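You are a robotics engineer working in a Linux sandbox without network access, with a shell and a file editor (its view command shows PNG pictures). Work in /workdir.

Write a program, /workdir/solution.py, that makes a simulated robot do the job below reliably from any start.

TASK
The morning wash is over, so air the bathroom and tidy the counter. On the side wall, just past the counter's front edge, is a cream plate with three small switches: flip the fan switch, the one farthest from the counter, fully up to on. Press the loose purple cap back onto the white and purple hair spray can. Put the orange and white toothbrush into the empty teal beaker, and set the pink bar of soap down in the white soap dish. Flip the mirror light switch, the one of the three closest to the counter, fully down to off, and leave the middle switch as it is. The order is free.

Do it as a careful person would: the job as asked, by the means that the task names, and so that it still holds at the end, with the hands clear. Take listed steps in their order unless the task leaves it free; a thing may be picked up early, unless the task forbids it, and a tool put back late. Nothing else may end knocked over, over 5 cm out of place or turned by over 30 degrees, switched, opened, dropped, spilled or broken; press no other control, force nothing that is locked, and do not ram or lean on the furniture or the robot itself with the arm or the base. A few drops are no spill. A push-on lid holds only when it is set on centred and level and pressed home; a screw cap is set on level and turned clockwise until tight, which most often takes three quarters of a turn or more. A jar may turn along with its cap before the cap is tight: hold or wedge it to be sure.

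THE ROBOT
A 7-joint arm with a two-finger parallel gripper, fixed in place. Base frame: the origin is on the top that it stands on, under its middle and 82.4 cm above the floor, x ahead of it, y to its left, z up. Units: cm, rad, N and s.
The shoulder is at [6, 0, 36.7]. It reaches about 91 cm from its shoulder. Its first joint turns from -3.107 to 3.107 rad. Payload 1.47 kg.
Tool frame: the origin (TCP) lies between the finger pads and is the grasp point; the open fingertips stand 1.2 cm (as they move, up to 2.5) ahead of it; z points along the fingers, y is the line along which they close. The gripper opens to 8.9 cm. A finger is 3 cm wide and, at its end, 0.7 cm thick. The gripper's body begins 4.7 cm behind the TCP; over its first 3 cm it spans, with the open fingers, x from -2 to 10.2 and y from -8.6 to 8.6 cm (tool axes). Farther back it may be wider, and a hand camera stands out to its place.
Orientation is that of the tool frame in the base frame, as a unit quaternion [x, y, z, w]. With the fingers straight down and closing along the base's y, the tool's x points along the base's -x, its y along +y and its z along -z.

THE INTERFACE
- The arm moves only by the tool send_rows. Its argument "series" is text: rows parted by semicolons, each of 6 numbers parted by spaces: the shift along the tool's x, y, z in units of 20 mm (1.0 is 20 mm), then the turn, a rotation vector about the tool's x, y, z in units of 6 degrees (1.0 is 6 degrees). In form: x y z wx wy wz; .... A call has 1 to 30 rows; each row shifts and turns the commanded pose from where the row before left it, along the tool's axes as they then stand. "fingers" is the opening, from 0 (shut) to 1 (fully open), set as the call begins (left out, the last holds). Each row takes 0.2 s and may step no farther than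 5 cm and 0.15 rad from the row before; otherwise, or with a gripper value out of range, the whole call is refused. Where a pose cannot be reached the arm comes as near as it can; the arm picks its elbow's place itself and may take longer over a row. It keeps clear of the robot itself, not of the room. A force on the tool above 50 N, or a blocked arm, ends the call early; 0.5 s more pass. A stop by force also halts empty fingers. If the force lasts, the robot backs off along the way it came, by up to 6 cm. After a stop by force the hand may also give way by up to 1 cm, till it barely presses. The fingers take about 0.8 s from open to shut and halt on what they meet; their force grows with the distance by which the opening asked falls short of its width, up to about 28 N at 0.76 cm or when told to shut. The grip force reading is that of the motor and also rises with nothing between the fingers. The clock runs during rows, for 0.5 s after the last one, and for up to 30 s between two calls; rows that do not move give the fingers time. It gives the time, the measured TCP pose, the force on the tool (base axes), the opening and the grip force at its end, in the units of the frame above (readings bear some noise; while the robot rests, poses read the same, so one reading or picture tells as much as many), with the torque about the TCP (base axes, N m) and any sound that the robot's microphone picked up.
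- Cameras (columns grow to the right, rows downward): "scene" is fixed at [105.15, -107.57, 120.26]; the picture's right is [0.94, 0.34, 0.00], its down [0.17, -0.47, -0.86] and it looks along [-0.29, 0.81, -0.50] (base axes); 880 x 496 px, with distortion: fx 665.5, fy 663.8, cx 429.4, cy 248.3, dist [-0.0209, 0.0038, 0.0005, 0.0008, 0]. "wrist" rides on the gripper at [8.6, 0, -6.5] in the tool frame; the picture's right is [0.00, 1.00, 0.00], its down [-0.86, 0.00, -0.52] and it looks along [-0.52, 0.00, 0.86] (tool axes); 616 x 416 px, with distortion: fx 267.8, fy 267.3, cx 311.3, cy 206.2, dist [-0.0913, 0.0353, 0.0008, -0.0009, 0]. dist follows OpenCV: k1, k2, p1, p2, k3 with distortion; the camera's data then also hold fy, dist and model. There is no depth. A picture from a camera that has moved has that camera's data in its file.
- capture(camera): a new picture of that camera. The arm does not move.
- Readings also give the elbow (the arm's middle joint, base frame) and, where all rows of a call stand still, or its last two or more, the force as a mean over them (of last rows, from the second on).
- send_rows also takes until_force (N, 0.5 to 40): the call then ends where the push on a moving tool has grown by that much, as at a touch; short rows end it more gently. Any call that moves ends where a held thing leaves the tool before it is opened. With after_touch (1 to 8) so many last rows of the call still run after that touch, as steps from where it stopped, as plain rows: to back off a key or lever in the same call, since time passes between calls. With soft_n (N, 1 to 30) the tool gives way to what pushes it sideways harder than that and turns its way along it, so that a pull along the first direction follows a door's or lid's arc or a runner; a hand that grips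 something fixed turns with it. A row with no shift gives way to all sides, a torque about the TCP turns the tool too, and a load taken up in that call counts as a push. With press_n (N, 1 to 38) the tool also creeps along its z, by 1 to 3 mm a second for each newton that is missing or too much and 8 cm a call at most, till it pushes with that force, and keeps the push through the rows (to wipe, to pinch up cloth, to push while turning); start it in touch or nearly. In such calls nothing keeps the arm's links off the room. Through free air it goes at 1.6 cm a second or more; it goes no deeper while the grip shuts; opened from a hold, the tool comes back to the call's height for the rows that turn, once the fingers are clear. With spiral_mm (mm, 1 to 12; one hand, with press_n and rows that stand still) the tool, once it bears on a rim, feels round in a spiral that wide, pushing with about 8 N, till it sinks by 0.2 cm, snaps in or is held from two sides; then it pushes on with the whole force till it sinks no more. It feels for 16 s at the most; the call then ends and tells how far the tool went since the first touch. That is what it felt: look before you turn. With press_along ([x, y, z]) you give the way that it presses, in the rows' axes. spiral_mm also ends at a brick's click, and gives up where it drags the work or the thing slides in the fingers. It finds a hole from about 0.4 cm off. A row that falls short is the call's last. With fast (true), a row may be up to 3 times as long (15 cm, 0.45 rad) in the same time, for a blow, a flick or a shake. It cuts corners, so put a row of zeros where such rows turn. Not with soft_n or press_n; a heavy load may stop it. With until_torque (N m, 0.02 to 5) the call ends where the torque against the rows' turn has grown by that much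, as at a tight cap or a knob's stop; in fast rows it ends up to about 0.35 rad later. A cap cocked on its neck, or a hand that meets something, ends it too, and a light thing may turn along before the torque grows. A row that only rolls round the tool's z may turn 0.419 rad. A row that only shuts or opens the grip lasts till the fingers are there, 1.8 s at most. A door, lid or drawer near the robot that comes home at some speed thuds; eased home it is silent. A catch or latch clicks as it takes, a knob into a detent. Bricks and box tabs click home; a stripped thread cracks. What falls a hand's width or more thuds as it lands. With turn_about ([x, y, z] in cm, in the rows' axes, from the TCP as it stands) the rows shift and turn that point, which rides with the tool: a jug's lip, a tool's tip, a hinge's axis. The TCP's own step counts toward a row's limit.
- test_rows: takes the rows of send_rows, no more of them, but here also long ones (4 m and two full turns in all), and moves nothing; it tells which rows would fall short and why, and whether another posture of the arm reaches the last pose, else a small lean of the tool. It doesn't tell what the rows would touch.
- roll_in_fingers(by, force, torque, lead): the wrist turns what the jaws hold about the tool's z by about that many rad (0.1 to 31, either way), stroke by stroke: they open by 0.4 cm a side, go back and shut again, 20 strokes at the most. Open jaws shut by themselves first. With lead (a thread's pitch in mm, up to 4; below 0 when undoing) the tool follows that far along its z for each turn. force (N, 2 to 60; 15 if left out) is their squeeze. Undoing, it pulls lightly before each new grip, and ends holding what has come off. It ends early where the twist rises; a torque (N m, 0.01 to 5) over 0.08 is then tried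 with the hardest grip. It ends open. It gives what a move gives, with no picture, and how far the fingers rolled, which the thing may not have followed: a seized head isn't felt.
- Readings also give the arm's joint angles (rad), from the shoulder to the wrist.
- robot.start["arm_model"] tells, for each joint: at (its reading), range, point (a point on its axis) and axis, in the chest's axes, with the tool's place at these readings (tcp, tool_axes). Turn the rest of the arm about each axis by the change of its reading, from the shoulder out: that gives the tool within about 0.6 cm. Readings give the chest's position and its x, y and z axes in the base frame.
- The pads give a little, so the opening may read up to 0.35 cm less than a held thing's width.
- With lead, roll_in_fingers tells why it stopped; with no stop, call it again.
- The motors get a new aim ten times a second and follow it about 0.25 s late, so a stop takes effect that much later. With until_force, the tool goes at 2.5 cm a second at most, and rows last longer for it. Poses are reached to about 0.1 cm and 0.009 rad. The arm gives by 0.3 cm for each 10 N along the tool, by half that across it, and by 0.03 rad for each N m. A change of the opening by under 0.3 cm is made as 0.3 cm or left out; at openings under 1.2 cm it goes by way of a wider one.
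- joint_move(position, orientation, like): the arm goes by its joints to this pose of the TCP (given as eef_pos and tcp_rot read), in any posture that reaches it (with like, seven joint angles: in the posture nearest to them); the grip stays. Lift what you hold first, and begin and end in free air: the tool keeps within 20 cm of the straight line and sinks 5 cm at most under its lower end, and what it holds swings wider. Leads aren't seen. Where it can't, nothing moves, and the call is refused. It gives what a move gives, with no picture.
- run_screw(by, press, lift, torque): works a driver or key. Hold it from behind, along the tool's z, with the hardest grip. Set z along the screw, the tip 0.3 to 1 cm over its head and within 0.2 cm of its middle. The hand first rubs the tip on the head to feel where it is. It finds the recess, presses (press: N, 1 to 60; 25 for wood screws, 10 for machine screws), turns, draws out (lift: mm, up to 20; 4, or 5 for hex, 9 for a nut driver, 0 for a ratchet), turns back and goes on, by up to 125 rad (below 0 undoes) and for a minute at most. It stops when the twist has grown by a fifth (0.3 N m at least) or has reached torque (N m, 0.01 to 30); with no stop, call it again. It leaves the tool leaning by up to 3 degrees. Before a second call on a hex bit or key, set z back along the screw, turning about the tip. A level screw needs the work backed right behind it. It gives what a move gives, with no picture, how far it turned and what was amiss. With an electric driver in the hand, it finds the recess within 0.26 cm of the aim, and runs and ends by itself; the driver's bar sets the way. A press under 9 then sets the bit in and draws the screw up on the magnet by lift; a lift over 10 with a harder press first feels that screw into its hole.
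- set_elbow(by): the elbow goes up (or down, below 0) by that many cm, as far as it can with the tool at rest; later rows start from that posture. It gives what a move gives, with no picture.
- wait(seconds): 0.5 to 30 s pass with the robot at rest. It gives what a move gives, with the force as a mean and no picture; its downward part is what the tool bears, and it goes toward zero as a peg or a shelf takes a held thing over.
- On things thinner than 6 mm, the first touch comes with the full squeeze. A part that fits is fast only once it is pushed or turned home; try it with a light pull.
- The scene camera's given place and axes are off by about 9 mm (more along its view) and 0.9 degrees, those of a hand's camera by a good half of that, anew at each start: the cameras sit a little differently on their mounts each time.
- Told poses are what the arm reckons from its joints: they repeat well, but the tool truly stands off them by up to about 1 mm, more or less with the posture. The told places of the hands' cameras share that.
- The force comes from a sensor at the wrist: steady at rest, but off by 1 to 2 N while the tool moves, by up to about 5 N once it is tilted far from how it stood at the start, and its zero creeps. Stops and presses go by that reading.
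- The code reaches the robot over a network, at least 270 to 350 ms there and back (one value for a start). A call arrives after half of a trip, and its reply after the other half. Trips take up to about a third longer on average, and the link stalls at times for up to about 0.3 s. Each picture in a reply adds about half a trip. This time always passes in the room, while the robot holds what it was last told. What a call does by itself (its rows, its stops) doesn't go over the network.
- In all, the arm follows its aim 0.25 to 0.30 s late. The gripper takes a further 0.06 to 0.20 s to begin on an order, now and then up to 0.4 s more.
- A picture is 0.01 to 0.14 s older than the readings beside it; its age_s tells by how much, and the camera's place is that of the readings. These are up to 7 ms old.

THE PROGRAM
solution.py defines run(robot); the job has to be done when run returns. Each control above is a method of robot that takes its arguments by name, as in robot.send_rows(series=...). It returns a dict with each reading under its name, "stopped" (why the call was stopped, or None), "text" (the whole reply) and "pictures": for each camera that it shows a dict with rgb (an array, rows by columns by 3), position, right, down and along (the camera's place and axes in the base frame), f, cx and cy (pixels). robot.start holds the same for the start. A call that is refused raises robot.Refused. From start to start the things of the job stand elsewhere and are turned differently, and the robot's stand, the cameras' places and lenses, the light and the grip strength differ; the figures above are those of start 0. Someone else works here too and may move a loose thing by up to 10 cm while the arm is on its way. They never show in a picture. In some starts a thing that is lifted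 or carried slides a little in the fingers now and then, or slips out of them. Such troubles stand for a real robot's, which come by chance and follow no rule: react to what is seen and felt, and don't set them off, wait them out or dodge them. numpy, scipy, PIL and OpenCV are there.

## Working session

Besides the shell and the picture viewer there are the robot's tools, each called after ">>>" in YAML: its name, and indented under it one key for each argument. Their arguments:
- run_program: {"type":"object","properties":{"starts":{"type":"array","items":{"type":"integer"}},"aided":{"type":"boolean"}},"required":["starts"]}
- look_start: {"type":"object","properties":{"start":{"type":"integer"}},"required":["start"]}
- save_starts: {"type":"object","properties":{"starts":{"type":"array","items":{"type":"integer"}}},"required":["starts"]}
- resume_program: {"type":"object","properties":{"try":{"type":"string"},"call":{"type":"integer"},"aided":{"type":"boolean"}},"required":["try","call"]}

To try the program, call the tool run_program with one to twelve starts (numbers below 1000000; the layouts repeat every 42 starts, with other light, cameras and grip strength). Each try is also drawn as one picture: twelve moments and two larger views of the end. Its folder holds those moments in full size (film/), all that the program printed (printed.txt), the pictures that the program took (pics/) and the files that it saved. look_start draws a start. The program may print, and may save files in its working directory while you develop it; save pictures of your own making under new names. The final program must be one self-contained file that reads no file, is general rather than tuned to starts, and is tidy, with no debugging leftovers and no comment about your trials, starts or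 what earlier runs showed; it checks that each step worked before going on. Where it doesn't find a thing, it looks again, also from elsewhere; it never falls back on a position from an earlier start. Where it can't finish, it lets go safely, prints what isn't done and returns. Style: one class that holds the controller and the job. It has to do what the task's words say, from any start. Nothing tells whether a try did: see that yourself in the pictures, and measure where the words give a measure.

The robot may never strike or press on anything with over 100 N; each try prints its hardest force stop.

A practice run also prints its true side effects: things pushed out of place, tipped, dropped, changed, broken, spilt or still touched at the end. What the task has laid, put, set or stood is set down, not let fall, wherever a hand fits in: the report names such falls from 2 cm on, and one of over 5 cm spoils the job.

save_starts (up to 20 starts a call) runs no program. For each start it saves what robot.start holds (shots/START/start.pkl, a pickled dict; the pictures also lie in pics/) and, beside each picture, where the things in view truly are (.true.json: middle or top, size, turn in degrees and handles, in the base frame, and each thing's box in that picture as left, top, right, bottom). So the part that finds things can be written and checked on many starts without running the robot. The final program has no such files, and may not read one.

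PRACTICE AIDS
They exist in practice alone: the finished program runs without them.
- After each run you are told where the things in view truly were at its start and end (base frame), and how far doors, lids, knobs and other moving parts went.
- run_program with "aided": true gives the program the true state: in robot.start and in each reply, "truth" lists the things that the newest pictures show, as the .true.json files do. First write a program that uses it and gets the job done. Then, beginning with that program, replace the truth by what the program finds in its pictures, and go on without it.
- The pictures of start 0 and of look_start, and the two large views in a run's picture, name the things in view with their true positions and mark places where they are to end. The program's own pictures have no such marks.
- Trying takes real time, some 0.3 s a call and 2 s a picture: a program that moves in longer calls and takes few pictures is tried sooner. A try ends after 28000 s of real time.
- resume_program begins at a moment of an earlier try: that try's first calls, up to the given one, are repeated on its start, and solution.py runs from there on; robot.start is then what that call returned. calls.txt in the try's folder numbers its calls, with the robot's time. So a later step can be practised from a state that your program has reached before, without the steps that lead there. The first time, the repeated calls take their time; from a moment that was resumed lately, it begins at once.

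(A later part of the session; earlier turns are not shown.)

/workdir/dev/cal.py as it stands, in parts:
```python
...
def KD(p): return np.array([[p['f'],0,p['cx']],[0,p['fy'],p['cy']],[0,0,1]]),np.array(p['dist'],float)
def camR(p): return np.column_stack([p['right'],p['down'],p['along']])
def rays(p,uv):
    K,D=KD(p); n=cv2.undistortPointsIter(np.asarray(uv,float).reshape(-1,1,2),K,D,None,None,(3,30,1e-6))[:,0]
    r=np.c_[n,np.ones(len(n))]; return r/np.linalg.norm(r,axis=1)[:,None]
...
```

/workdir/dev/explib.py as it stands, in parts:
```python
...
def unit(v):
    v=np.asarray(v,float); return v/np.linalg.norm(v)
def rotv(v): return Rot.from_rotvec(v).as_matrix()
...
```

View /workdir/view/a.png

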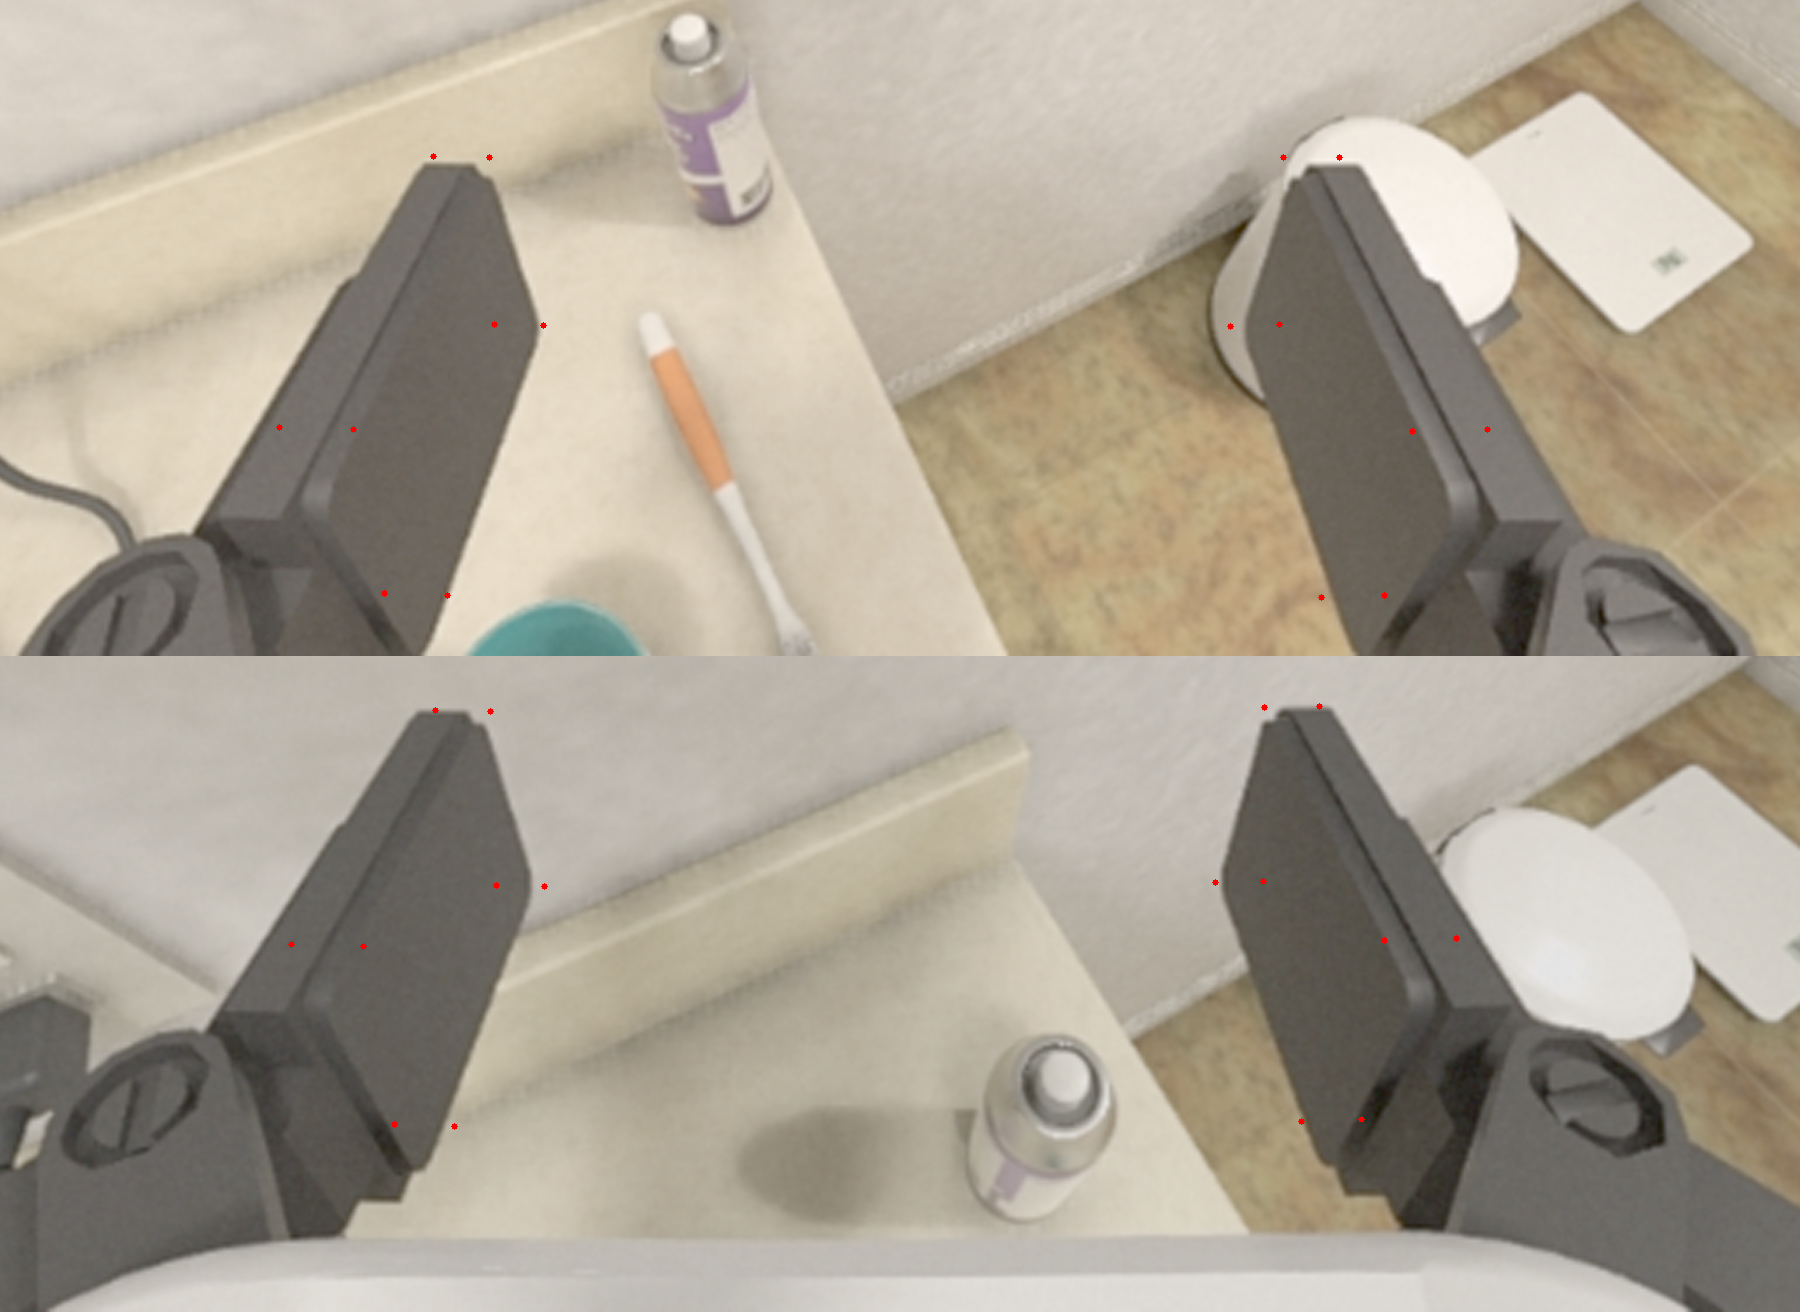

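```bash
cd /workdir; cat > dev/f2.py <<'E'
import sys; sys.path.insert(0,'dev')
from cal import *
from scipy.ndimage import map_coordinates, gaussian_filter
X=pickle.load(open('dev/cal.pkl','rb'))
def tipz(g): return np.sqrt(5.5**2-(g/2-.87)**2)-2.96
# model: lines as (start,end) with y measured outward from the pad, z from the tip
def lines(m):
    return [((1.6,.3,m[0]),(1.6,.6,m[0])),((1.6,m[1],-.25),(1.6,m[1]+m[5],-1.35)),((1.0,0,m[2]),(-1.0,0,m[2]+m[6])),((m[3],0,-.6),(m[3]+m[7],0,-3.0)),((1.6,m[4],-1.9),(1.6,m[4]+m[8],-3.3))]
def model(m,g,n=(3,8,12,16,10)):
    P=[];T=[]
    for sy in (1,-1):
        for (a,b),k in zip(lines(m),n):
            a,b=[(np.array(v)+[0,g/2,tipz(g)])*[1,sy,1] for v in (a,b)]
            P.append(np.linspace(a,b,k)); T.append(np.tile(unit(b-a),(k,1)))
    return np.vstack(P),np.vstack(T)
def proj(p,mount,x,P):
    tc,Rc=mount; K,D=KD(p)
    return cv2.projectPoints((P-tc-Rc@x[:3])@(Rc@rotv(x[3:])),np.zeros(3),np.zeros(3),K,D)[0][:,0]
def measure(d,m,x,w):
    P,T=model(m,d['g']); uv=proj(d['p'],d['mount'],x,P); t=proj(d['p'],d['mount'],x,P+.05*T)-uv
    n=np.c_[t[:,1],-t[:,0]]; n/=np.linalg.norm(n,axis=1)[:,None]
    s=np.arange(-w,w+.01,.25); S=uv[:,None]+s[:,None]*n[:,None]
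    v=map_coordinates(d['im'],[S[...,1],S[...,0]],order=3,mode='nearest')
    gr=abs(np.gradient(v,axis=1))**4; 
    return uv+n*((gr@s)/gr.sum(1))[:,None],n
def matches(P):
    sift=cv2.SIFT_create(contrastThreshold=0.012,enable_precise_upscale=True); F=[]
    for p in P:
        g=cv2.cvtColor(p['rgb'],cv2.COLOR_RGB2GRAY); k,d=sift.detectAndCompute(g,None); F.append((rays(p,[x.pt for x in k]),d))
    M=[]
    for i,j in itertools.combinations(range(len(P)),2):
        l=[(i,j,F[i][0][m.queryIdx],F[j][0][m.trainIdx]) for m,n in cv2.BFMatcher().knnMatch(F[i][1],F[j][1],k=2) if m.distance<0.75*n.distance]
        l=[e for e in l if np.linalg.norm(e[2]-e[3])>.02]
        M+=l[::len(l)//100+1]
    I,J,A,B=map(np.array,zip(*M))
    Rs=np.array([camR(p) for p in P]); Cs=np.array([p['position'] for p in P])
    def res(x):
        R=Rs@rotv(x[3:]); C=Cs+Rs@x[:3]
        a=np.einsum('nij,nj->ni',R[I],A); b=np.einsum('nij,nj->ni',R[J],B); t=C[J]-C[I]
        return 268*np.einsum('ni,ni->n',np.cross(a,b),t)/np.sqrt((np.cross(a,t)**2).sum(1)+(np.cross(b,t)**2).sum(1))
    return res
if __name__=='__main__':
    DD=[]
    for s in X:
        L=pickle.load(open(f'runs/014_start{s}/log.pkl','rb')); V=[e for e in L if e['name'][0]=='v']
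        st=pickle.load(open(f'shots/{s}/start.pkl','rb'))
        im=np.mean([(e['pic']['rgb'].mean(2)/255.) for e in V],0)
        tc=np.mean([e['R'].T@(e['pic']['position']-e['p']) for e in V],0); Rc=Rot.from_matrix([e['R'].T@camR(e['pic']) for e in V]).mean().as_matrix()
        print(s,tc,np.degrees(Rot.from_matrix(Rc).as_euler('xyz')),[e['opening'] for e in V])
        DD.append(dict(s=s,im=gaussian_filter(im,.6),p=V[0]['pic'],g=np.mean([e['opening'] for e in V]),mount=(tc,Rc),res=matches([e['pic'] for e in V]+[st['pictures']['wrist']])))
    m=np.array([0,.7,-.1,-1.5,.8,0,0,0,0]); xs=np.array([X[s] for s in X])
    for w in (8,5,3,3):
        E=[measure(d,m,x,w) for d,x in zip(DD,xs)]
        def fres(d,e,m,x): return ((proj(d['p'],d['mount'],x,model(m,d['g'])[0])-e[0])*e[1]).sum(1)
        def res(v):
            return np.concatenate([np.r_[fres(d,e,v[:9],x)*2,d['res'](x)*.5] for d,e,x in zip(DD,E,v[9:].reshape(-1,6))])
        v=least_squares(res,np.r_[m,xs.ravel()],loss='cauchy',f_scale=.3 if w<6 else 2,x_scale='jac',max_nfev=25).x; m=v[:9]; xs=v[9:].reshape(-1,6)
    np.set_printoptions(precision=3); print(m)
    for d,e,x in zip(DD,E,xs):
        xf=least_squares(lambda x:fres(d,e,m,x),x,loss='cauchy',f_scale=.2,x_scale='jac').x
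        k=np.array([1,1,1,57.3,57.3,57.3])
        print(d['s'],'rms %.2f'%fres(d,e,m,x).std(),x*k,'| feat',(X[d['s']]-x)*k,'| fing',(xf-x)*k)
    pickle.dump((m,dict(zip(X,xs))),open('dev/cal2.pkl','wb'))
E
python3 dev/f2.py
```

```text
0 [ 8.65  0.01 -6.54] [-31.21   0.02  90.06] [8.89, 8.89, 8.89, 8.89, 8.89, 8.89]
2 [ 8.66  0.01 -6.54] [-31.16  -0.05  89.97] [8.88, 8.88, 8.88, 8.88, 8.88, 8.88]
9 [ 8.67  0.01 -6.54] [-31.1    0.03  90.02] [8.87, 8.87, 8.87, 8.87, 8.87, 8.87]
15 [ 8.65  0.01 -6.55] [-31.16   0.02  90.04] [8.9, 8.9, 8.9, 8.9, 8.9, 8.9]
19 [ 8.67  0.01 -6.53] [-31.08  -0.03  90.03] [8.88, 8.88, 8.88, 8.88, 8.88, 8.88]
29 [ 8.7  -0.   -6.54] [-31.07  -0.09  89.97] [8.89, 8.89, 8.89, 8.89, 8.89, 8.89]
[-0.264  0.699 -0.182 -1.407  0.804  0.007 -0.006 -0.004  0.02 ]
0 rms 2.17 [ 0.283 -0.056  0.292  0.091  0.189 -0.673] | feat [ 0.141  0.111  0.013  0.049 -0.055 -0.015] | fing [ 0.133  0.14  -0.047  0.814 -0.569  0.156]
2 rms 0.53 [ 0.424 -0.133  0.097  0.697 -0.221 -0.062] | feat [ 0.059  0.106  0.132  0.061 -0.025 -0.022] | fing [-0.043  0.018 -0.01   0.102  0.199 -0.016]
9 rms 0.26 [ 0.021 -0.378  0.07   0.396 -0.202 -0.027] | feat [ 0.058  0.003 -0.025  0.    -0.025  0.03 ] | fing [-0.02   0.037 -0.019  0.229  0.063 -0.075]
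15 rms 0.37 [ 0.035 -0.24   0.873 -0.097 -0.108 -0.138] | feat [ 0.062  0.11   0.023  0.054 -0.014  0.051] | fing [-0.031 -0.147  0.071 -0.955  0.111 -0.086]
19 rms 0.60 [ 0.358  0.448 -0.357  0.249  0.35  -0.061] | feat [-0.007  0.018 -0.012 -0.012  0.012  0.007] | fing [ 0.005  0.036 -0.013  0.207 -0.028 -0.017]
29 rms 0.58 [ 0.171  0.641 -0.239 -0.621  0.182  0.27 ] | feat [ 0.    -0.023 -0.023 -0.009 -0.006 -0.001] | fing [ 0.043 -0.131  0.047 -0.745 -0.179  0.041]
```

```bash
cd /workdir && ls && ls dev runs view && cat dev/explib.py
```

```text
dev
pics
runs
shots
solution.py
start0
view
dev:
cal.pkl
cal.py
cal2.pkl
e1.py
e2.py
e3.py
e4.py
e5.py
e6.py
e7.py
explib.py
f1.py
f2.py
sheet.py
tab.py
tab2.py

runs:
002_start1
005_start1
006_start1
007_start1
008_start1
009_start1
009_start2
009_start7
010_start1
010_start2
010_start7
011_start1
012_start1
012_start12
012_start14
012_start7
013_start14
013_start17
013_start22
013_start7
014_start0
014_start15
014_start19
014_start2
014_start29
014_start9

view:
a.png
s1.png
w1.png
import numpy as np, pickle, time
from scipy.spatial.transform import Rotation as Rot
def unit(v):
    v=np.asarray(v,float); return v/np.linalg.norm(v)
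def rotv(v): return Rot.from_rotvec(v).as_matrix()
class Kin:
    def __init__(s,start):
        m=start['arm_model']; s.at=np.array(m['at']); s.lim=np.array(m['range'])
        s.pt=np.array(m['point'])+np.array(start['chest position']); s.ax=np.array([unit(a) for a in m['axis']])
        s.tcp=np.array(m['tcp'])+np.array(start['chest position']); s.R=Rot.from_matrix(np.array(m['tool_axes']).T).as_matrix()
    def fk(s,q):
        R=np.eye(3); t=np.zeros(3); P=[];A=[]
        for i in range(7):
            p=R@s.pt[i]+t; a=R@s.ax[i]; P.append(p);A.append(a)
            Q=rotv(a*(q[i]-s.at[i])); R=Q@R; t=Q@(t-p)+p
        return R@s.tcp+t,R@s.R,np.array(P),np.array(A)
    def ik(s,p,R,q0,n=200):
        q=np.array(q0,float)
        for k in range(n):
            pp,RR,P,A=s.fk(q)
            e=np.r_[p-pp,20*Rot.from_matrix(R@RR.T).as_rotvec()]
            if np.linalg.norm(e)<0.01: break
            J=np.vstack([np.cross(A,pp-P).T,20*A.T])
            dq=J.T@np.linalg.solve(J@J.T+1.0*np.eye(6),e)
            dq*=min(1,0.3/np.abs(dq).max())
            q=np.clip(q+dq,s.lim[:,0]+.03,s.lim[:,1]-.03)
        return q,np.linalg.norm(e)
def frame(z,x):
    z=unit(z); x=np.asarray(x,float); x=unit(x-z*(x@z)); return np.column_stack([x,np.cross(z,x),z])
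def tilted(az,tilt,roll=0):
    o=np.array([np.cos(az),np.sin(az),0]); z=o*np.sin(tilt)-np.array([0,0,1.])*np.cos(tilt)
    x=-o*np.cos(tilt)-np.array([0,0,1.])*np.sin(tilt)
    return frame(z,x)@rotv([0,0,roll])
class Arm:
    def __init__(s,robot):
        s.r=robot; s.last=robot.start; s.kin=Kin(robot.start) if 'arm_model' in robot.start else None; s.log=[]
    @property
    def p(s): return np.array(s.last['eef_pos'])
    @property
    def R(s): return Rot.from_quat(s.last['tcp_rot']).as_matrix()
    @property
    def q(s): return np.array(s.last['joint angles'])
    def rows(s,p,R,step=4.0,turn=0.13):
        p0,R0=s.p,s.R
        rv=Rot.from_matrix(R0.T@R).as_rotvec()
        n=max(1,int(np.ceil(max(np.linalg.norm(p-p0)/step,np.linalg.norm(rv)/turn))))
        out=[]
        for i in range(n):
            Ri=R0@rotv(rv*i/n)
            out.append(np.r_[Ri.T@(p-p0)/n/2,rv/n/np.radians(6)])
        return out
    def text(s,rows): return '; '.join(' '.join(f'{v:.4f}' for v in r) for r in rows)
    def go(s,p,R=None,step=4.0,**k):
        R=s.R if R is None else R
        rows=s.rows(np.asarray(p,float),R,step)
        for i in range(0,len(rows),30):
            s.last=s.r.send_rows(series=s.text(rows[i:i+30]),**k)
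        print('go',np.round(p,2),'->',s.p,'rot err %.3f'%np.linalg.norm(Rot.from_matrix(R.T@s.R).as_rotvec()),s.last['stopped'],s.q,list(s.last.get('pictures',{})),s.last['clock'])
        return s.last
    def jm(s,p,R,like=None):
        k={} if like is None else {'like':[float(v) for v in like]}
        s.last=s.r.joint_move(position=[float(v) for v in p],orientation=Rot.from_matrix(R).as_quat().tolist(),**k)
        print('jm',np.round(p,2),'->',s.p,s.last['stopped'],s.q,s.last['clock'])
    def snap(s,name,cam='wrist'):
        r=s.r.capture(camera=cam)
        s.log.append(dict(name=name,pic=r['pictures'][cam],p=s.p,R=s.R,truth=r.get('truth'),opening=s.last['opening']))
        return r
    def save(s): pickle.dump(s.log,open('log.pkl','wb'))
UP=np.array([0,0,1.]); SH=np.array([6,0,36.7])
UA=np.array([5.25,0,29.3]); FA=np.array([-7.75,0,34.25]); HA=np.array([-7.6,0,24.68])
LIM=np.array([[-3.05433, 3.05433], [-2.02458, 2.05949], [-3.05433, 3.05433], [-0.05236, 3.15905], [-3.05433, 3.05433], [-1.65806, 3.10669], [-3.05433, 3.05433]])
def rz(a): return Rot.from_rotvec(np.multiply.outer(a,[0,0,1.])).as_matrix()
def ry(a): return Rot.from_rotvec(np.multiply.outer(a,[0,1.,0])).as_matrix()
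def wrap(a): return (a+np.pi)%(2*np.pi)-np.pi
def ik_all(p,R,n=145):
    q7=np.linspace(-3.0,3.0,n)
    R6=R@rz(-q7-np.pi); d=p-R6@HA-SH
    c=((d*d).sum(1)-UA@UA-FA@FA)/(2*np.linalg.norm(UA)*np.linalg.norm(FA))
    q4=0.3998+np.arccos(np.clip(c,-1,1))
    d4=ry(-q4)@UA+FA; d6=np.einsum('nji,nj->ni',R6,d)
    s5=-d6[:,1]/d4[:,0]; ok=(abs(c)<=1)&(abs(s5)<=1)
    if not ok.any(): return np.zeros((0,7))
    q7,R6,q4,d4,d6,s5=(v[ok] for v in (q7,R6,q4,d4,d6,s5))
    out=[]
    for q5 in (np.arcsin(s5),wrap(np.pi-np.arcsin(s5))):
        q6=wrap(np.arctan2(d4[:,0]*np.cos(q5),d4[:,2])-np.arctan2(d6[:,0],d6[:,2]))
        R3=R6@ry(-q6)@rz(-q5)@ry(-q4)
        for sg in (1,-1):
            q2=sg*np.arccos(np.clip(R3[:,2,2],-1,1))
            q1=np.arctan2(sg*R3[:,1,2],sg*R3[:,0,2]); q3=np.arctan2(sg*R3[:,2,1],-sg*R3[:,2,0])
            out.append(np.c_[q1,q2,q3,q4,q5,q6,q7])
    Q=np.vstack(out)
    return Q[((Q>LIM[:,0]+.05)&(Q<LIM[:,1]-.05)).all(1)]
def natural(p,R):
    Q=ik_all(np.asarray(p,float),R)
    if not len(Q): return None
    az=np.arctan2(p[1],p[0]-6)
    cost=wrap(Q[:,0]-az)**2+Q[:,2]**2+0.5*Q[:,4]**2+0.1*Q[:,6]**2
    return Q[np.argmin(cost)]
def settle(a,t=0.5):
    a.last=a.r.wait(seconds=t); return a.last
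def exact(a,p,R):
    a.go(p,R)
    for i in range(2):
        settle(a)
        if np.linalg.norm(a.p-p)<0.06: break
        a.last=a.r.send_rows(series=a.text(a.rows(np.asarray(p,float),R)))
def probe(a,v,f=2.0,step=0.07):
    v=np.asarray(v,float); n=int(np.ceil(np.linalg.norm(v)/step)); done=0
    while done<n:
        k=min(30,n-done); done+=k
        row=np.r_[a.R.T@v/n/2,0,0,0]
        a.last=a.r.send_rows(series=a.text([row]*k),until_force=f)
        if a.last['stopped']: break
    st=a.last['stopped']; p=a.p; F=a.last['ft_force']
    settle(a)
    print('probe',st,p,F,'settled',a.p,a.last['ft_force'],a.last.get('sound'))
    return a.p
def tr(a):
    r=a.r.capture(camera='scene')
    return {t['name']:t for t in r['truth']}
```

```bash
cd /workdir && cat dev/e5.py && echo ------- && cat dev/e6.py && echo ------- && cat dev/e7.py && echo ------ && cat dev/cal.py && echo ----- && cat dev/f2.py
```

```text
import builtins
def quiet(f,*x,**k):
    global print
    print=lambda *a,**k:None
    try: return f(*x,**k)
    finally: print=builtins.print
def stretch_pose(target,c,xdir):
    lat=np.array([c[0],c[1],0]); u=unit(lat)
    h=unit(np.array([0,0,24.68+c[2]])+u*(7.6+np.linalg.norm(lat)))
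    d=unit(target-SH)
    R=frame(d,xdir)@frame(h,[1,0,0]).T
    return target-R@c,R
def path_rows(a,poses):
    p0,R0=a.p,a.R; out=[]
    for p,R in poses:
        out.append(np.r_[R0.T@(p-p0)/2,Rot.from_matrix(R0.T@R).as_rotvec()/np.radians(6)]); p0,R0=p,R
    return out
def run(robot):
    a=Arm(robot); np.set_printoptions(precision=3,suppress=True)
    f={t['name']:t for t in robot.start['truth']}['fan switch']
    Y=unit(f['axis']); X=np.cross(Y,UP); piv=np.array(f['pivot'])
    a.last=robot.send_rows(series='0 0 0 0 0 0',fingers=0.62); g=a.last['opening']
    edge=piv-X*2.05+Y*0.42
    az=unit((edge-SH)*[1,1,0])
    def at(z,D): return np.array([6,0,z])+az*np.sqrt(D*D-(z-36.7)**2)
    sg=SG
    c=np.array([-1.15,sg*(g/2+0.6),np.sqrt(5.5**2-(g/2-.87)**2)-2.96])
    p,R=stretch_pose(at(40,75),c,-Y)
    quiet(a.jm,p,R,natural(p,R)); print('u up' if (R@c)[2]>0 else 'u down',g,a.q)
    for D in (93.75,93.8,93.85,93.9,93.95,94.0,94.05,94.15):
        p,R=stretch_pose(at(30.5,91),c,-Y); quiet(a.go,p,R)
        p,R=stretch_pose(at(30.5,93.5),c,-Y); quiet(exact,a,p,R)
        poses=[stretch_pose(at(30.5,d),c,-Y) for d in np.linspace(93.5,D,5)]+[stretch_pose(at(z,D),c,-Y) for z in np.linspace(30.6,33.6,25)]
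        a.last=robot.send_rows(series=a.text(path_rows(a,poses)))
        t=a.p+a.R@c; now=tr(a)['fan switch']['now']
        print(D,'%.2f z %.2f lat %.2f'%(np.linalg.norm(t-SH),t[2],(t-SH)@np.cross(UP,az)),a.q[3:5],a.last['ft_force'],a.last['stopped'],now,a.last.get('sound'))
        quiet(a.go,a.p-az*3)
        if now>0: break
-------
import builtins
def quiet(f,*x,**k):
    global print
    print=lambda *a,**k:None
    try: return f(*x,**k)
    finally: print=builtins.print
def stretch_pose(target,c,xdir):
    lat=np.array([c[0],c[1],0]); u=unit(lat)
    h=unit(np.array([0,0,24.68+c[2]])+u*(7.6+np.linalg.norm(lat)))
    d=unit(target-SH)
    R=frame(d,xdir)@frame(h,[1,0,0]).T
    return target-R@c,R
def path_rows(a,poses):
    p0,R0=a.p,a.R; out=[]
    for p,R in poses:
        out.append(np.r_[R0.T@(p-p0)/2,Rot.from_matrix(R0.T@R).as_rotvec()/np.radians(6)]); p0,R0=p,R
    return out
def run(robot):
    a=Arm(robot); np.set_printoptions(precision=2,suppress=True)
    f={t['name']:t for t in robot.start['truth']}['fan switch']
    Y=unit(f['axis']); X=np.cross(Y,UP); piv=np.array(f['pivot'])
    a.last=robot.send_rows(series='0 0 0 0 0 0',fingers=0.58); g=a.last['opening']
    def at(z,D): return np.array([6,0,z])+az*np.sqrt(D*D-(z-36.7)**2)
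    for sx,sg,xd in ((-1,1,-Y+1.0*UP),):
        az=unit((piv-SH)*[1,1,0])
        c=np.array([1.5*sx,sg*(g/2+0.6),np.sqrt(5.5**2-(g/2-.87)**2)-2.96])
        p,R=stretch_pose(at(33,93.9),c,xd); Q=ik_all(p,R,601); Q=Q[abs(Q[:,4])<0.5]; q=Q[np.argmin(abs(Q[:,0]-np.arctan2(az[1],az[0]))+abs(Q[:,4]))]
        p,R=stretch_pose(at(33,88),c,xd)
        quiet(a.jm,p,R,q); print(q,a.q)
        for off,D in ((0.6,94.1),(0.9,94.1),(0.3,94.1)):
            az=unit((piv-X*2.05+Y*off-SH)*[1,1,0])
            p,R=stretch_pose(at(30.6,93.6),c,xd); quiet(exact,a,p,R)
            poses=[stretch_pose(at(30.6,d),c,xd) for d in np.linspace(93.6,D,8)]+[stretch_pose(at(z,D),c,xd) for z in np.linspace(30.7,31.5,6)]
            F0=np.array(a.last['ft_force'])
            a.last=robot.send_rows(series=a.text(path_rows(a,poses)))
            for k in range(7):
                a.last=robot.send_rows(series=a.text([np.r_[a.R.T@[0,0,0.1]/2,0,0,0]]*3))
                t=a.p+a.R@c; now=tr(a)['fan switch']['now']; F=a.last['ft_force']-F0
                print('(%.2f %.2f %.2f)'%(np.linalg.norm(t-SH)-94,t[2]-32,(t-piv)@Y),np.round([F@X,F@Y,F[2]]),now,end='  ')
                if now>20: break
            print(a.q)
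            quiet(a.go,a.p-az*1.3)
            if now>0: return
-------
import builtins
CAM_P=np.array([8.6,0,-6.5]); CAM_T=np.arctan2(.5159,.8566)
def look(cam,az,pitch,roll=0):
    # camera at cam, optical axis tilted outward by pitch at azimuth az, rolled about the vertical
    R=rotv([0,0,roll])@tilted(az,pitch+CAM_T,np.pi)
    return cam-R@CAM_P,R
def run(robot):
    global print
    print=lambda *a,**k:None
    a=Arm(robot)
    T={t['name']:t for t in robot.start['truth']}
    f=T['fan switch']; Y=unit(f['axis']); X=np.cross(Y,UP); piv=np.array(f['pivot'])+4.6*Y; az=np.arctan2(X[1],X[0])
    o=np.array([6,0,0.])
    V=[(45,0,52,-0.25,0,0),(52,-3,48,0.1,-0.3,0.0),(48,-14,42,0.0,0,-1.1),(48,12,44,0.0,0,1.1),(42,0,40,-0.5,0,0),(50,-10,48,0.75,-0.45,0)]
    for i,(r,y,z,pitch,daz,roll) in enumerate(V):
        p,R=look(o+X*r+Y*y+UP*z,az+daz,pitch,roll)
        q=natural(p,R)
        if i==0: a.jm(p,R,q)
        else: a.go(p,R)
        settle(a); a.snap(f'v{i}'); builtins.print(i,np.round(a.p-p,1),np.round(a.q,1),a.last['clock'])
        if i==2: a.snap('s','scene')
    a.log.append(dict(name='truth',truth=robot.start['truth']))
    a.save()
------
import sys; sys.path.insert(0,'dev')
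from explib import *
import cv2, itertools
from scipy.optimize import least_squares
np.set_printoptions(precision=2,suppress=True,linewidth=150)
def KD(p): return np.array([[p['f'],0,p['cx']],[0,p['fy'],p['cy']],[0,0,1]]),np.array(p['dist'],float)
def camR(p): return np.column_stack([p['right'],p['down'],p['along']])
def rays(p,uv):
    K,D=KD(p); n=cv2.undistortPointsIter(np.asarray(uv,float).reshape(-1,1,2),K,D,None,None,(3,30,1e-6))[:,0]
    r=np.c_[n,np.ones(len(n))]; return r/np.linalg.norm(r,axis=1)[:,None]
def calib(P,verbose=True):
    sift=cv2.SIFT_create(contrastThreshold=0.012,enable_precise_upscale=True)
    F=[]
    for p in P:
        g=cv2.cvtColor(p['rgb'],cv2.COLOR_RGB2GRAY); k,d=sift.detectAndCompute(g,None)
        F.append((rays(p,[x.pt for x in k]),d))
    I=[];J=[];A=[];B=[]
    for i,j in itertools.combinations(range(len(P)),2):
        for m,n in cv2.BFMatcher().knnMatch(F[i][1],F[j][1],k=2):
            if m.distance<0.8*n.distance: I.append(i);J.append(j);A.append(F[i][0][m.queryIdx]);B.append(F[j][0][m.trainIdx])
    I,J,A,B=map(np.array,(I,J,A,B))
    Rs=np.array([camR(p) for p in P]); Cs=np.array([p['position'] for p in P])
    def res(x,sel):
        R=Rs@rotv(x[3:]); C=Cs+Rs@x[:3]
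        a=np.einsum('nij,nj->ni',R[I[sel]],A[sel]); b=np.einsum('nij,nj->ni',R[J[sel]],B[sel]); t=C[J[sel]]-C[I[sel]]
        return 268*np.einsum('ni,ni->n',np.cross(a,b),t)/np.sqrt((np.cross(a,t)**2).sum(1)+(np.cross(b,t)**2).sum(1))
    x=np.zeros(6); sel=np.linalg.norm(A-B,axis=1)>0.02
    base=sel.copy()
    for th,sc in ((12,2),(3,0.7),(1.5,0.3)):
        sel=base&(abs(res(x,slice(None)))<th)
        r=least_squares(lambda x:np.r_[res(x,sel),x[:3]/2,x[3:]/0.03],x,loss='cauchy',f_scale=sc,x_scale=[1,1,1,.02,.02,.02]); x=r.x
    e=res(x,sel); cov=np.linalg.inv(r.jac.T@r.jac)*np.mean(e**2)
    if verbose: print(len(A),sel.sum(),'rms %.2f'%e.std(),'t',x[:3],'r',np.degrees(x[3:]),'sd',np.sqrt(np.diag(cov))*[1,1,1,57,57,57])
    return x
if __name__=='__main__':
    out={}
    for s in (0,2,9,15,19,29):
        L=pickle.load(open(f'runs/014_start{s}/log.pkl','rb')); V=[e for e in L if e['name'][0]=='v']
        st=pickle.load(open(f'shots/{s}/start.pkl','rb'))
        P=[e['pic'] for e in V]
        t=time.time(); x=calib(P+[st['pictures']['wrist']]); out[s]=x
        calib(P[:4])
        e=V[0]; p=e['pic']; Rc=e['R'].T@camR(p); tc=e['R'].T@(p['position']-e['p'])
        print('   told mount',tc,np.degrees(Rot.from_matrix(Rc).as_euler('xyz')),'true',tc+Rc@x[:3],np.degrees(Rot.from_matrix(Rc@rotv(x[3:])).as_euler('xyz')))
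    pickle.dump(out,open('dev/cal.pkl','wb'))
-----
import sys; sys.path.insert(0,'dev')
from cal import *
from scipy.ndimage import map_coordinates, gaussian_filter
X=pickle.load(open('dev/cal.pkl','rb'))
def tipz(g): return np.sqrt(5.5**2-(g/2-.87)**2)-2.96
# model: lines as (start,end) with y measured outward from the pad, z from the tip
def lines(m):
    return [((1.6,.3,m[0]),(1.6,.6,m[0])),((1.6,m[1],-.25),(1.6,m[1]+m[5],-1.35)),((1.0,0,m[2]),(-1.0,0,m[2]+m[6])),((m[3],0,-.6),(m[3]+m[7],0,-3.0)),((1.6,m[4],-1.9),(1.6,m[4]+m[8],-3.3))]
def model(m,g,n=(3,8,12,16,10)):
    P=[];T=[]
    for sy in (1,-1):
        for (a,b),k in zip(lines(m),n):
            a,b=[(np.array(v)+[0,g/2,tipz(g)])*[1,sy,1] for v in (a,b)]
            P.append(np.linspace(a,b,k)); T.append(np.tile(unit(b-a),(k,1)))
    return np.vstack(P),np.vstack(T)
def proj(p,mount,x,P):
    tc,Rc=mount; K,D=KD(p)
    return cv2.projectPoints((P-tc-Rc@x[:3])@(Rc@rotv(x[3:])),np.zeros(3),np.zeros(3),K,D)[0][:,0]
def measure(d,m,x,w):
    P,T=model(m,d['g']); uv=proj(d['p'],d['mount'],x,P); t=proj(d['p'],d['mount'],x,P+.05*T)-uv
    n=np.c_[t[:,1],-t[:,0]]; n/=np.linalg.norm(n,axis=1)[:,None]
    s=np.arange(-w,w+.01,.25); S=uv[:,None]+s[:,None]*n[:,None]
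    v=map_coordinates(d['im'],[S[...,1],S[...,0]],order=3,mode='nearest')
    gr=abs(np.gradient(v,axis=1))**4; 
    return uv+n*((gr@s)/gr.sum(1))[:,None],n
def matches(P):
    sift=cv2.SIFT_create(contrastThreshold=0.012,enable_precise_upscale=True); F=[]
    for p in P:
        g=cv2.cvtColor(p['rgb'],cv2.COLOR_RGB2GRAY); k,d=sift.detectAndCompute(g,None); F.append((rays(p,[x.pt for x in k]),d))
    M=[]
    for i,j in itertools.combinations(range(len(P)),2):
        l=[(i,j,F[i][0][m.queryIdx],F[j][0][m.trainIdx]) for m,n in cv2.BFMatcher().knnMatch(F[i][1],F[j][1],k=2) if m.distance<0.75*n.distance]
        l=[e for e in l if np.linalg.norm(e[2]-e[3])>.02]
        M+=l[::len(l)//100+1]
    I,J,A,B=map(np.array,zip(*M))
    Rs=np.array([camR(p) for p in P]); Cs=np.array([p['position'] for p in P])
    def res(x):
        R=Rs@rotv(x[3:]); C=Cs+Rs@x[:3]
        a=np.einsum('nij,nj->ni',R[I],A); b=np.einsum('nij,nj->ni',R[J],B); t=C[J]-C[I]
        return 268*np.einsum('ni,ni->n',np.cross(a,b),t)/np.sqrt((np.cross(a,t)**2).sum(1)+(np.cross(b,t)**2).sum(1))
    return res
if __name__=='__main__':
    DD=[]
    for s in X:
        L=pickle.load(open(f'runs/014_start{s}/log.pkl','rb')); V=[e for e in L if e['name'][0]=='v']
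        st=pickle.load(open(f'shots/{s}/start.pkl','rb'))
        im=np.mean([(e['pic']['rgb'].mean(2)/255.) for e in V],0)
        tc=np.mean([e['R'].T@(e['pic']['position']-e['p']) for e in V],0); Rc=Rot.from_matrix([e['R'].T@camR(e['pic']) for e in V]).mean().as_matrix()
        print(s,tc,np.degrees(Rot.from_matrix(Rc).as_euler('xyz')),[e['opening'] for e in V])
        DD.append(dict(s=s,im=gaussian_filter(im,.6),p=V[0]['pic'],g=np.mean([e['opening'] for e in V]),mount=(tc,Rc),res=matches([e['pic'] for e in V]+[st['pictures']['wrist']])))
    m=np.array([0,.7,-.1,-1.5,.8,0,0,0,0]); xs=np.array([X[s] for s in X])
    for w in (8,5,3,3):
        E=[measure(d,m,x,w) for d,x in zip(DD,xs)]
        def fres(d,e,m,x): return ((proj(d['p'],d['mount'],x,model(m,d['g'])[0])-e[0])*e[1]).sum(1)
        def res(v):
            return np.concatenate([np.r_[fres(d,e,v[:9],x)*2,d['res'](x)*.5] for d,e,x in zip(DD,E,v[9:].reshape(-1,6))])
        v=least_squares(res,np.r_[m,xs.ravel()],loss='cauchy',f_scale=.3 if w<6 else 2,x_scale='jac',max_nfev=25).x; m=v[:9]; xs=v[9:].reshape(-1,6)
    np.set_printoptions(precision=3); print(m)
    for d,e,x in zip(DD,E,xs):
        xf=least_squares(lambda x:fres(d,e,m,x),x,loss='cauchy',f_scale=.2,x_scale='jac').x
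        k=np.array([1,1,1,57.3,57.3,57.3])
        print(d['s'],'rms %.2f'%fres(d,e,m,x).std(),x*k,'| feat',(X[d['s']]-x)*k,'| fing',(xf-x)*k)
    pickle.dump((m,dict(zip(X,xs))),open('dev/cal2.pkl','wb'))
```

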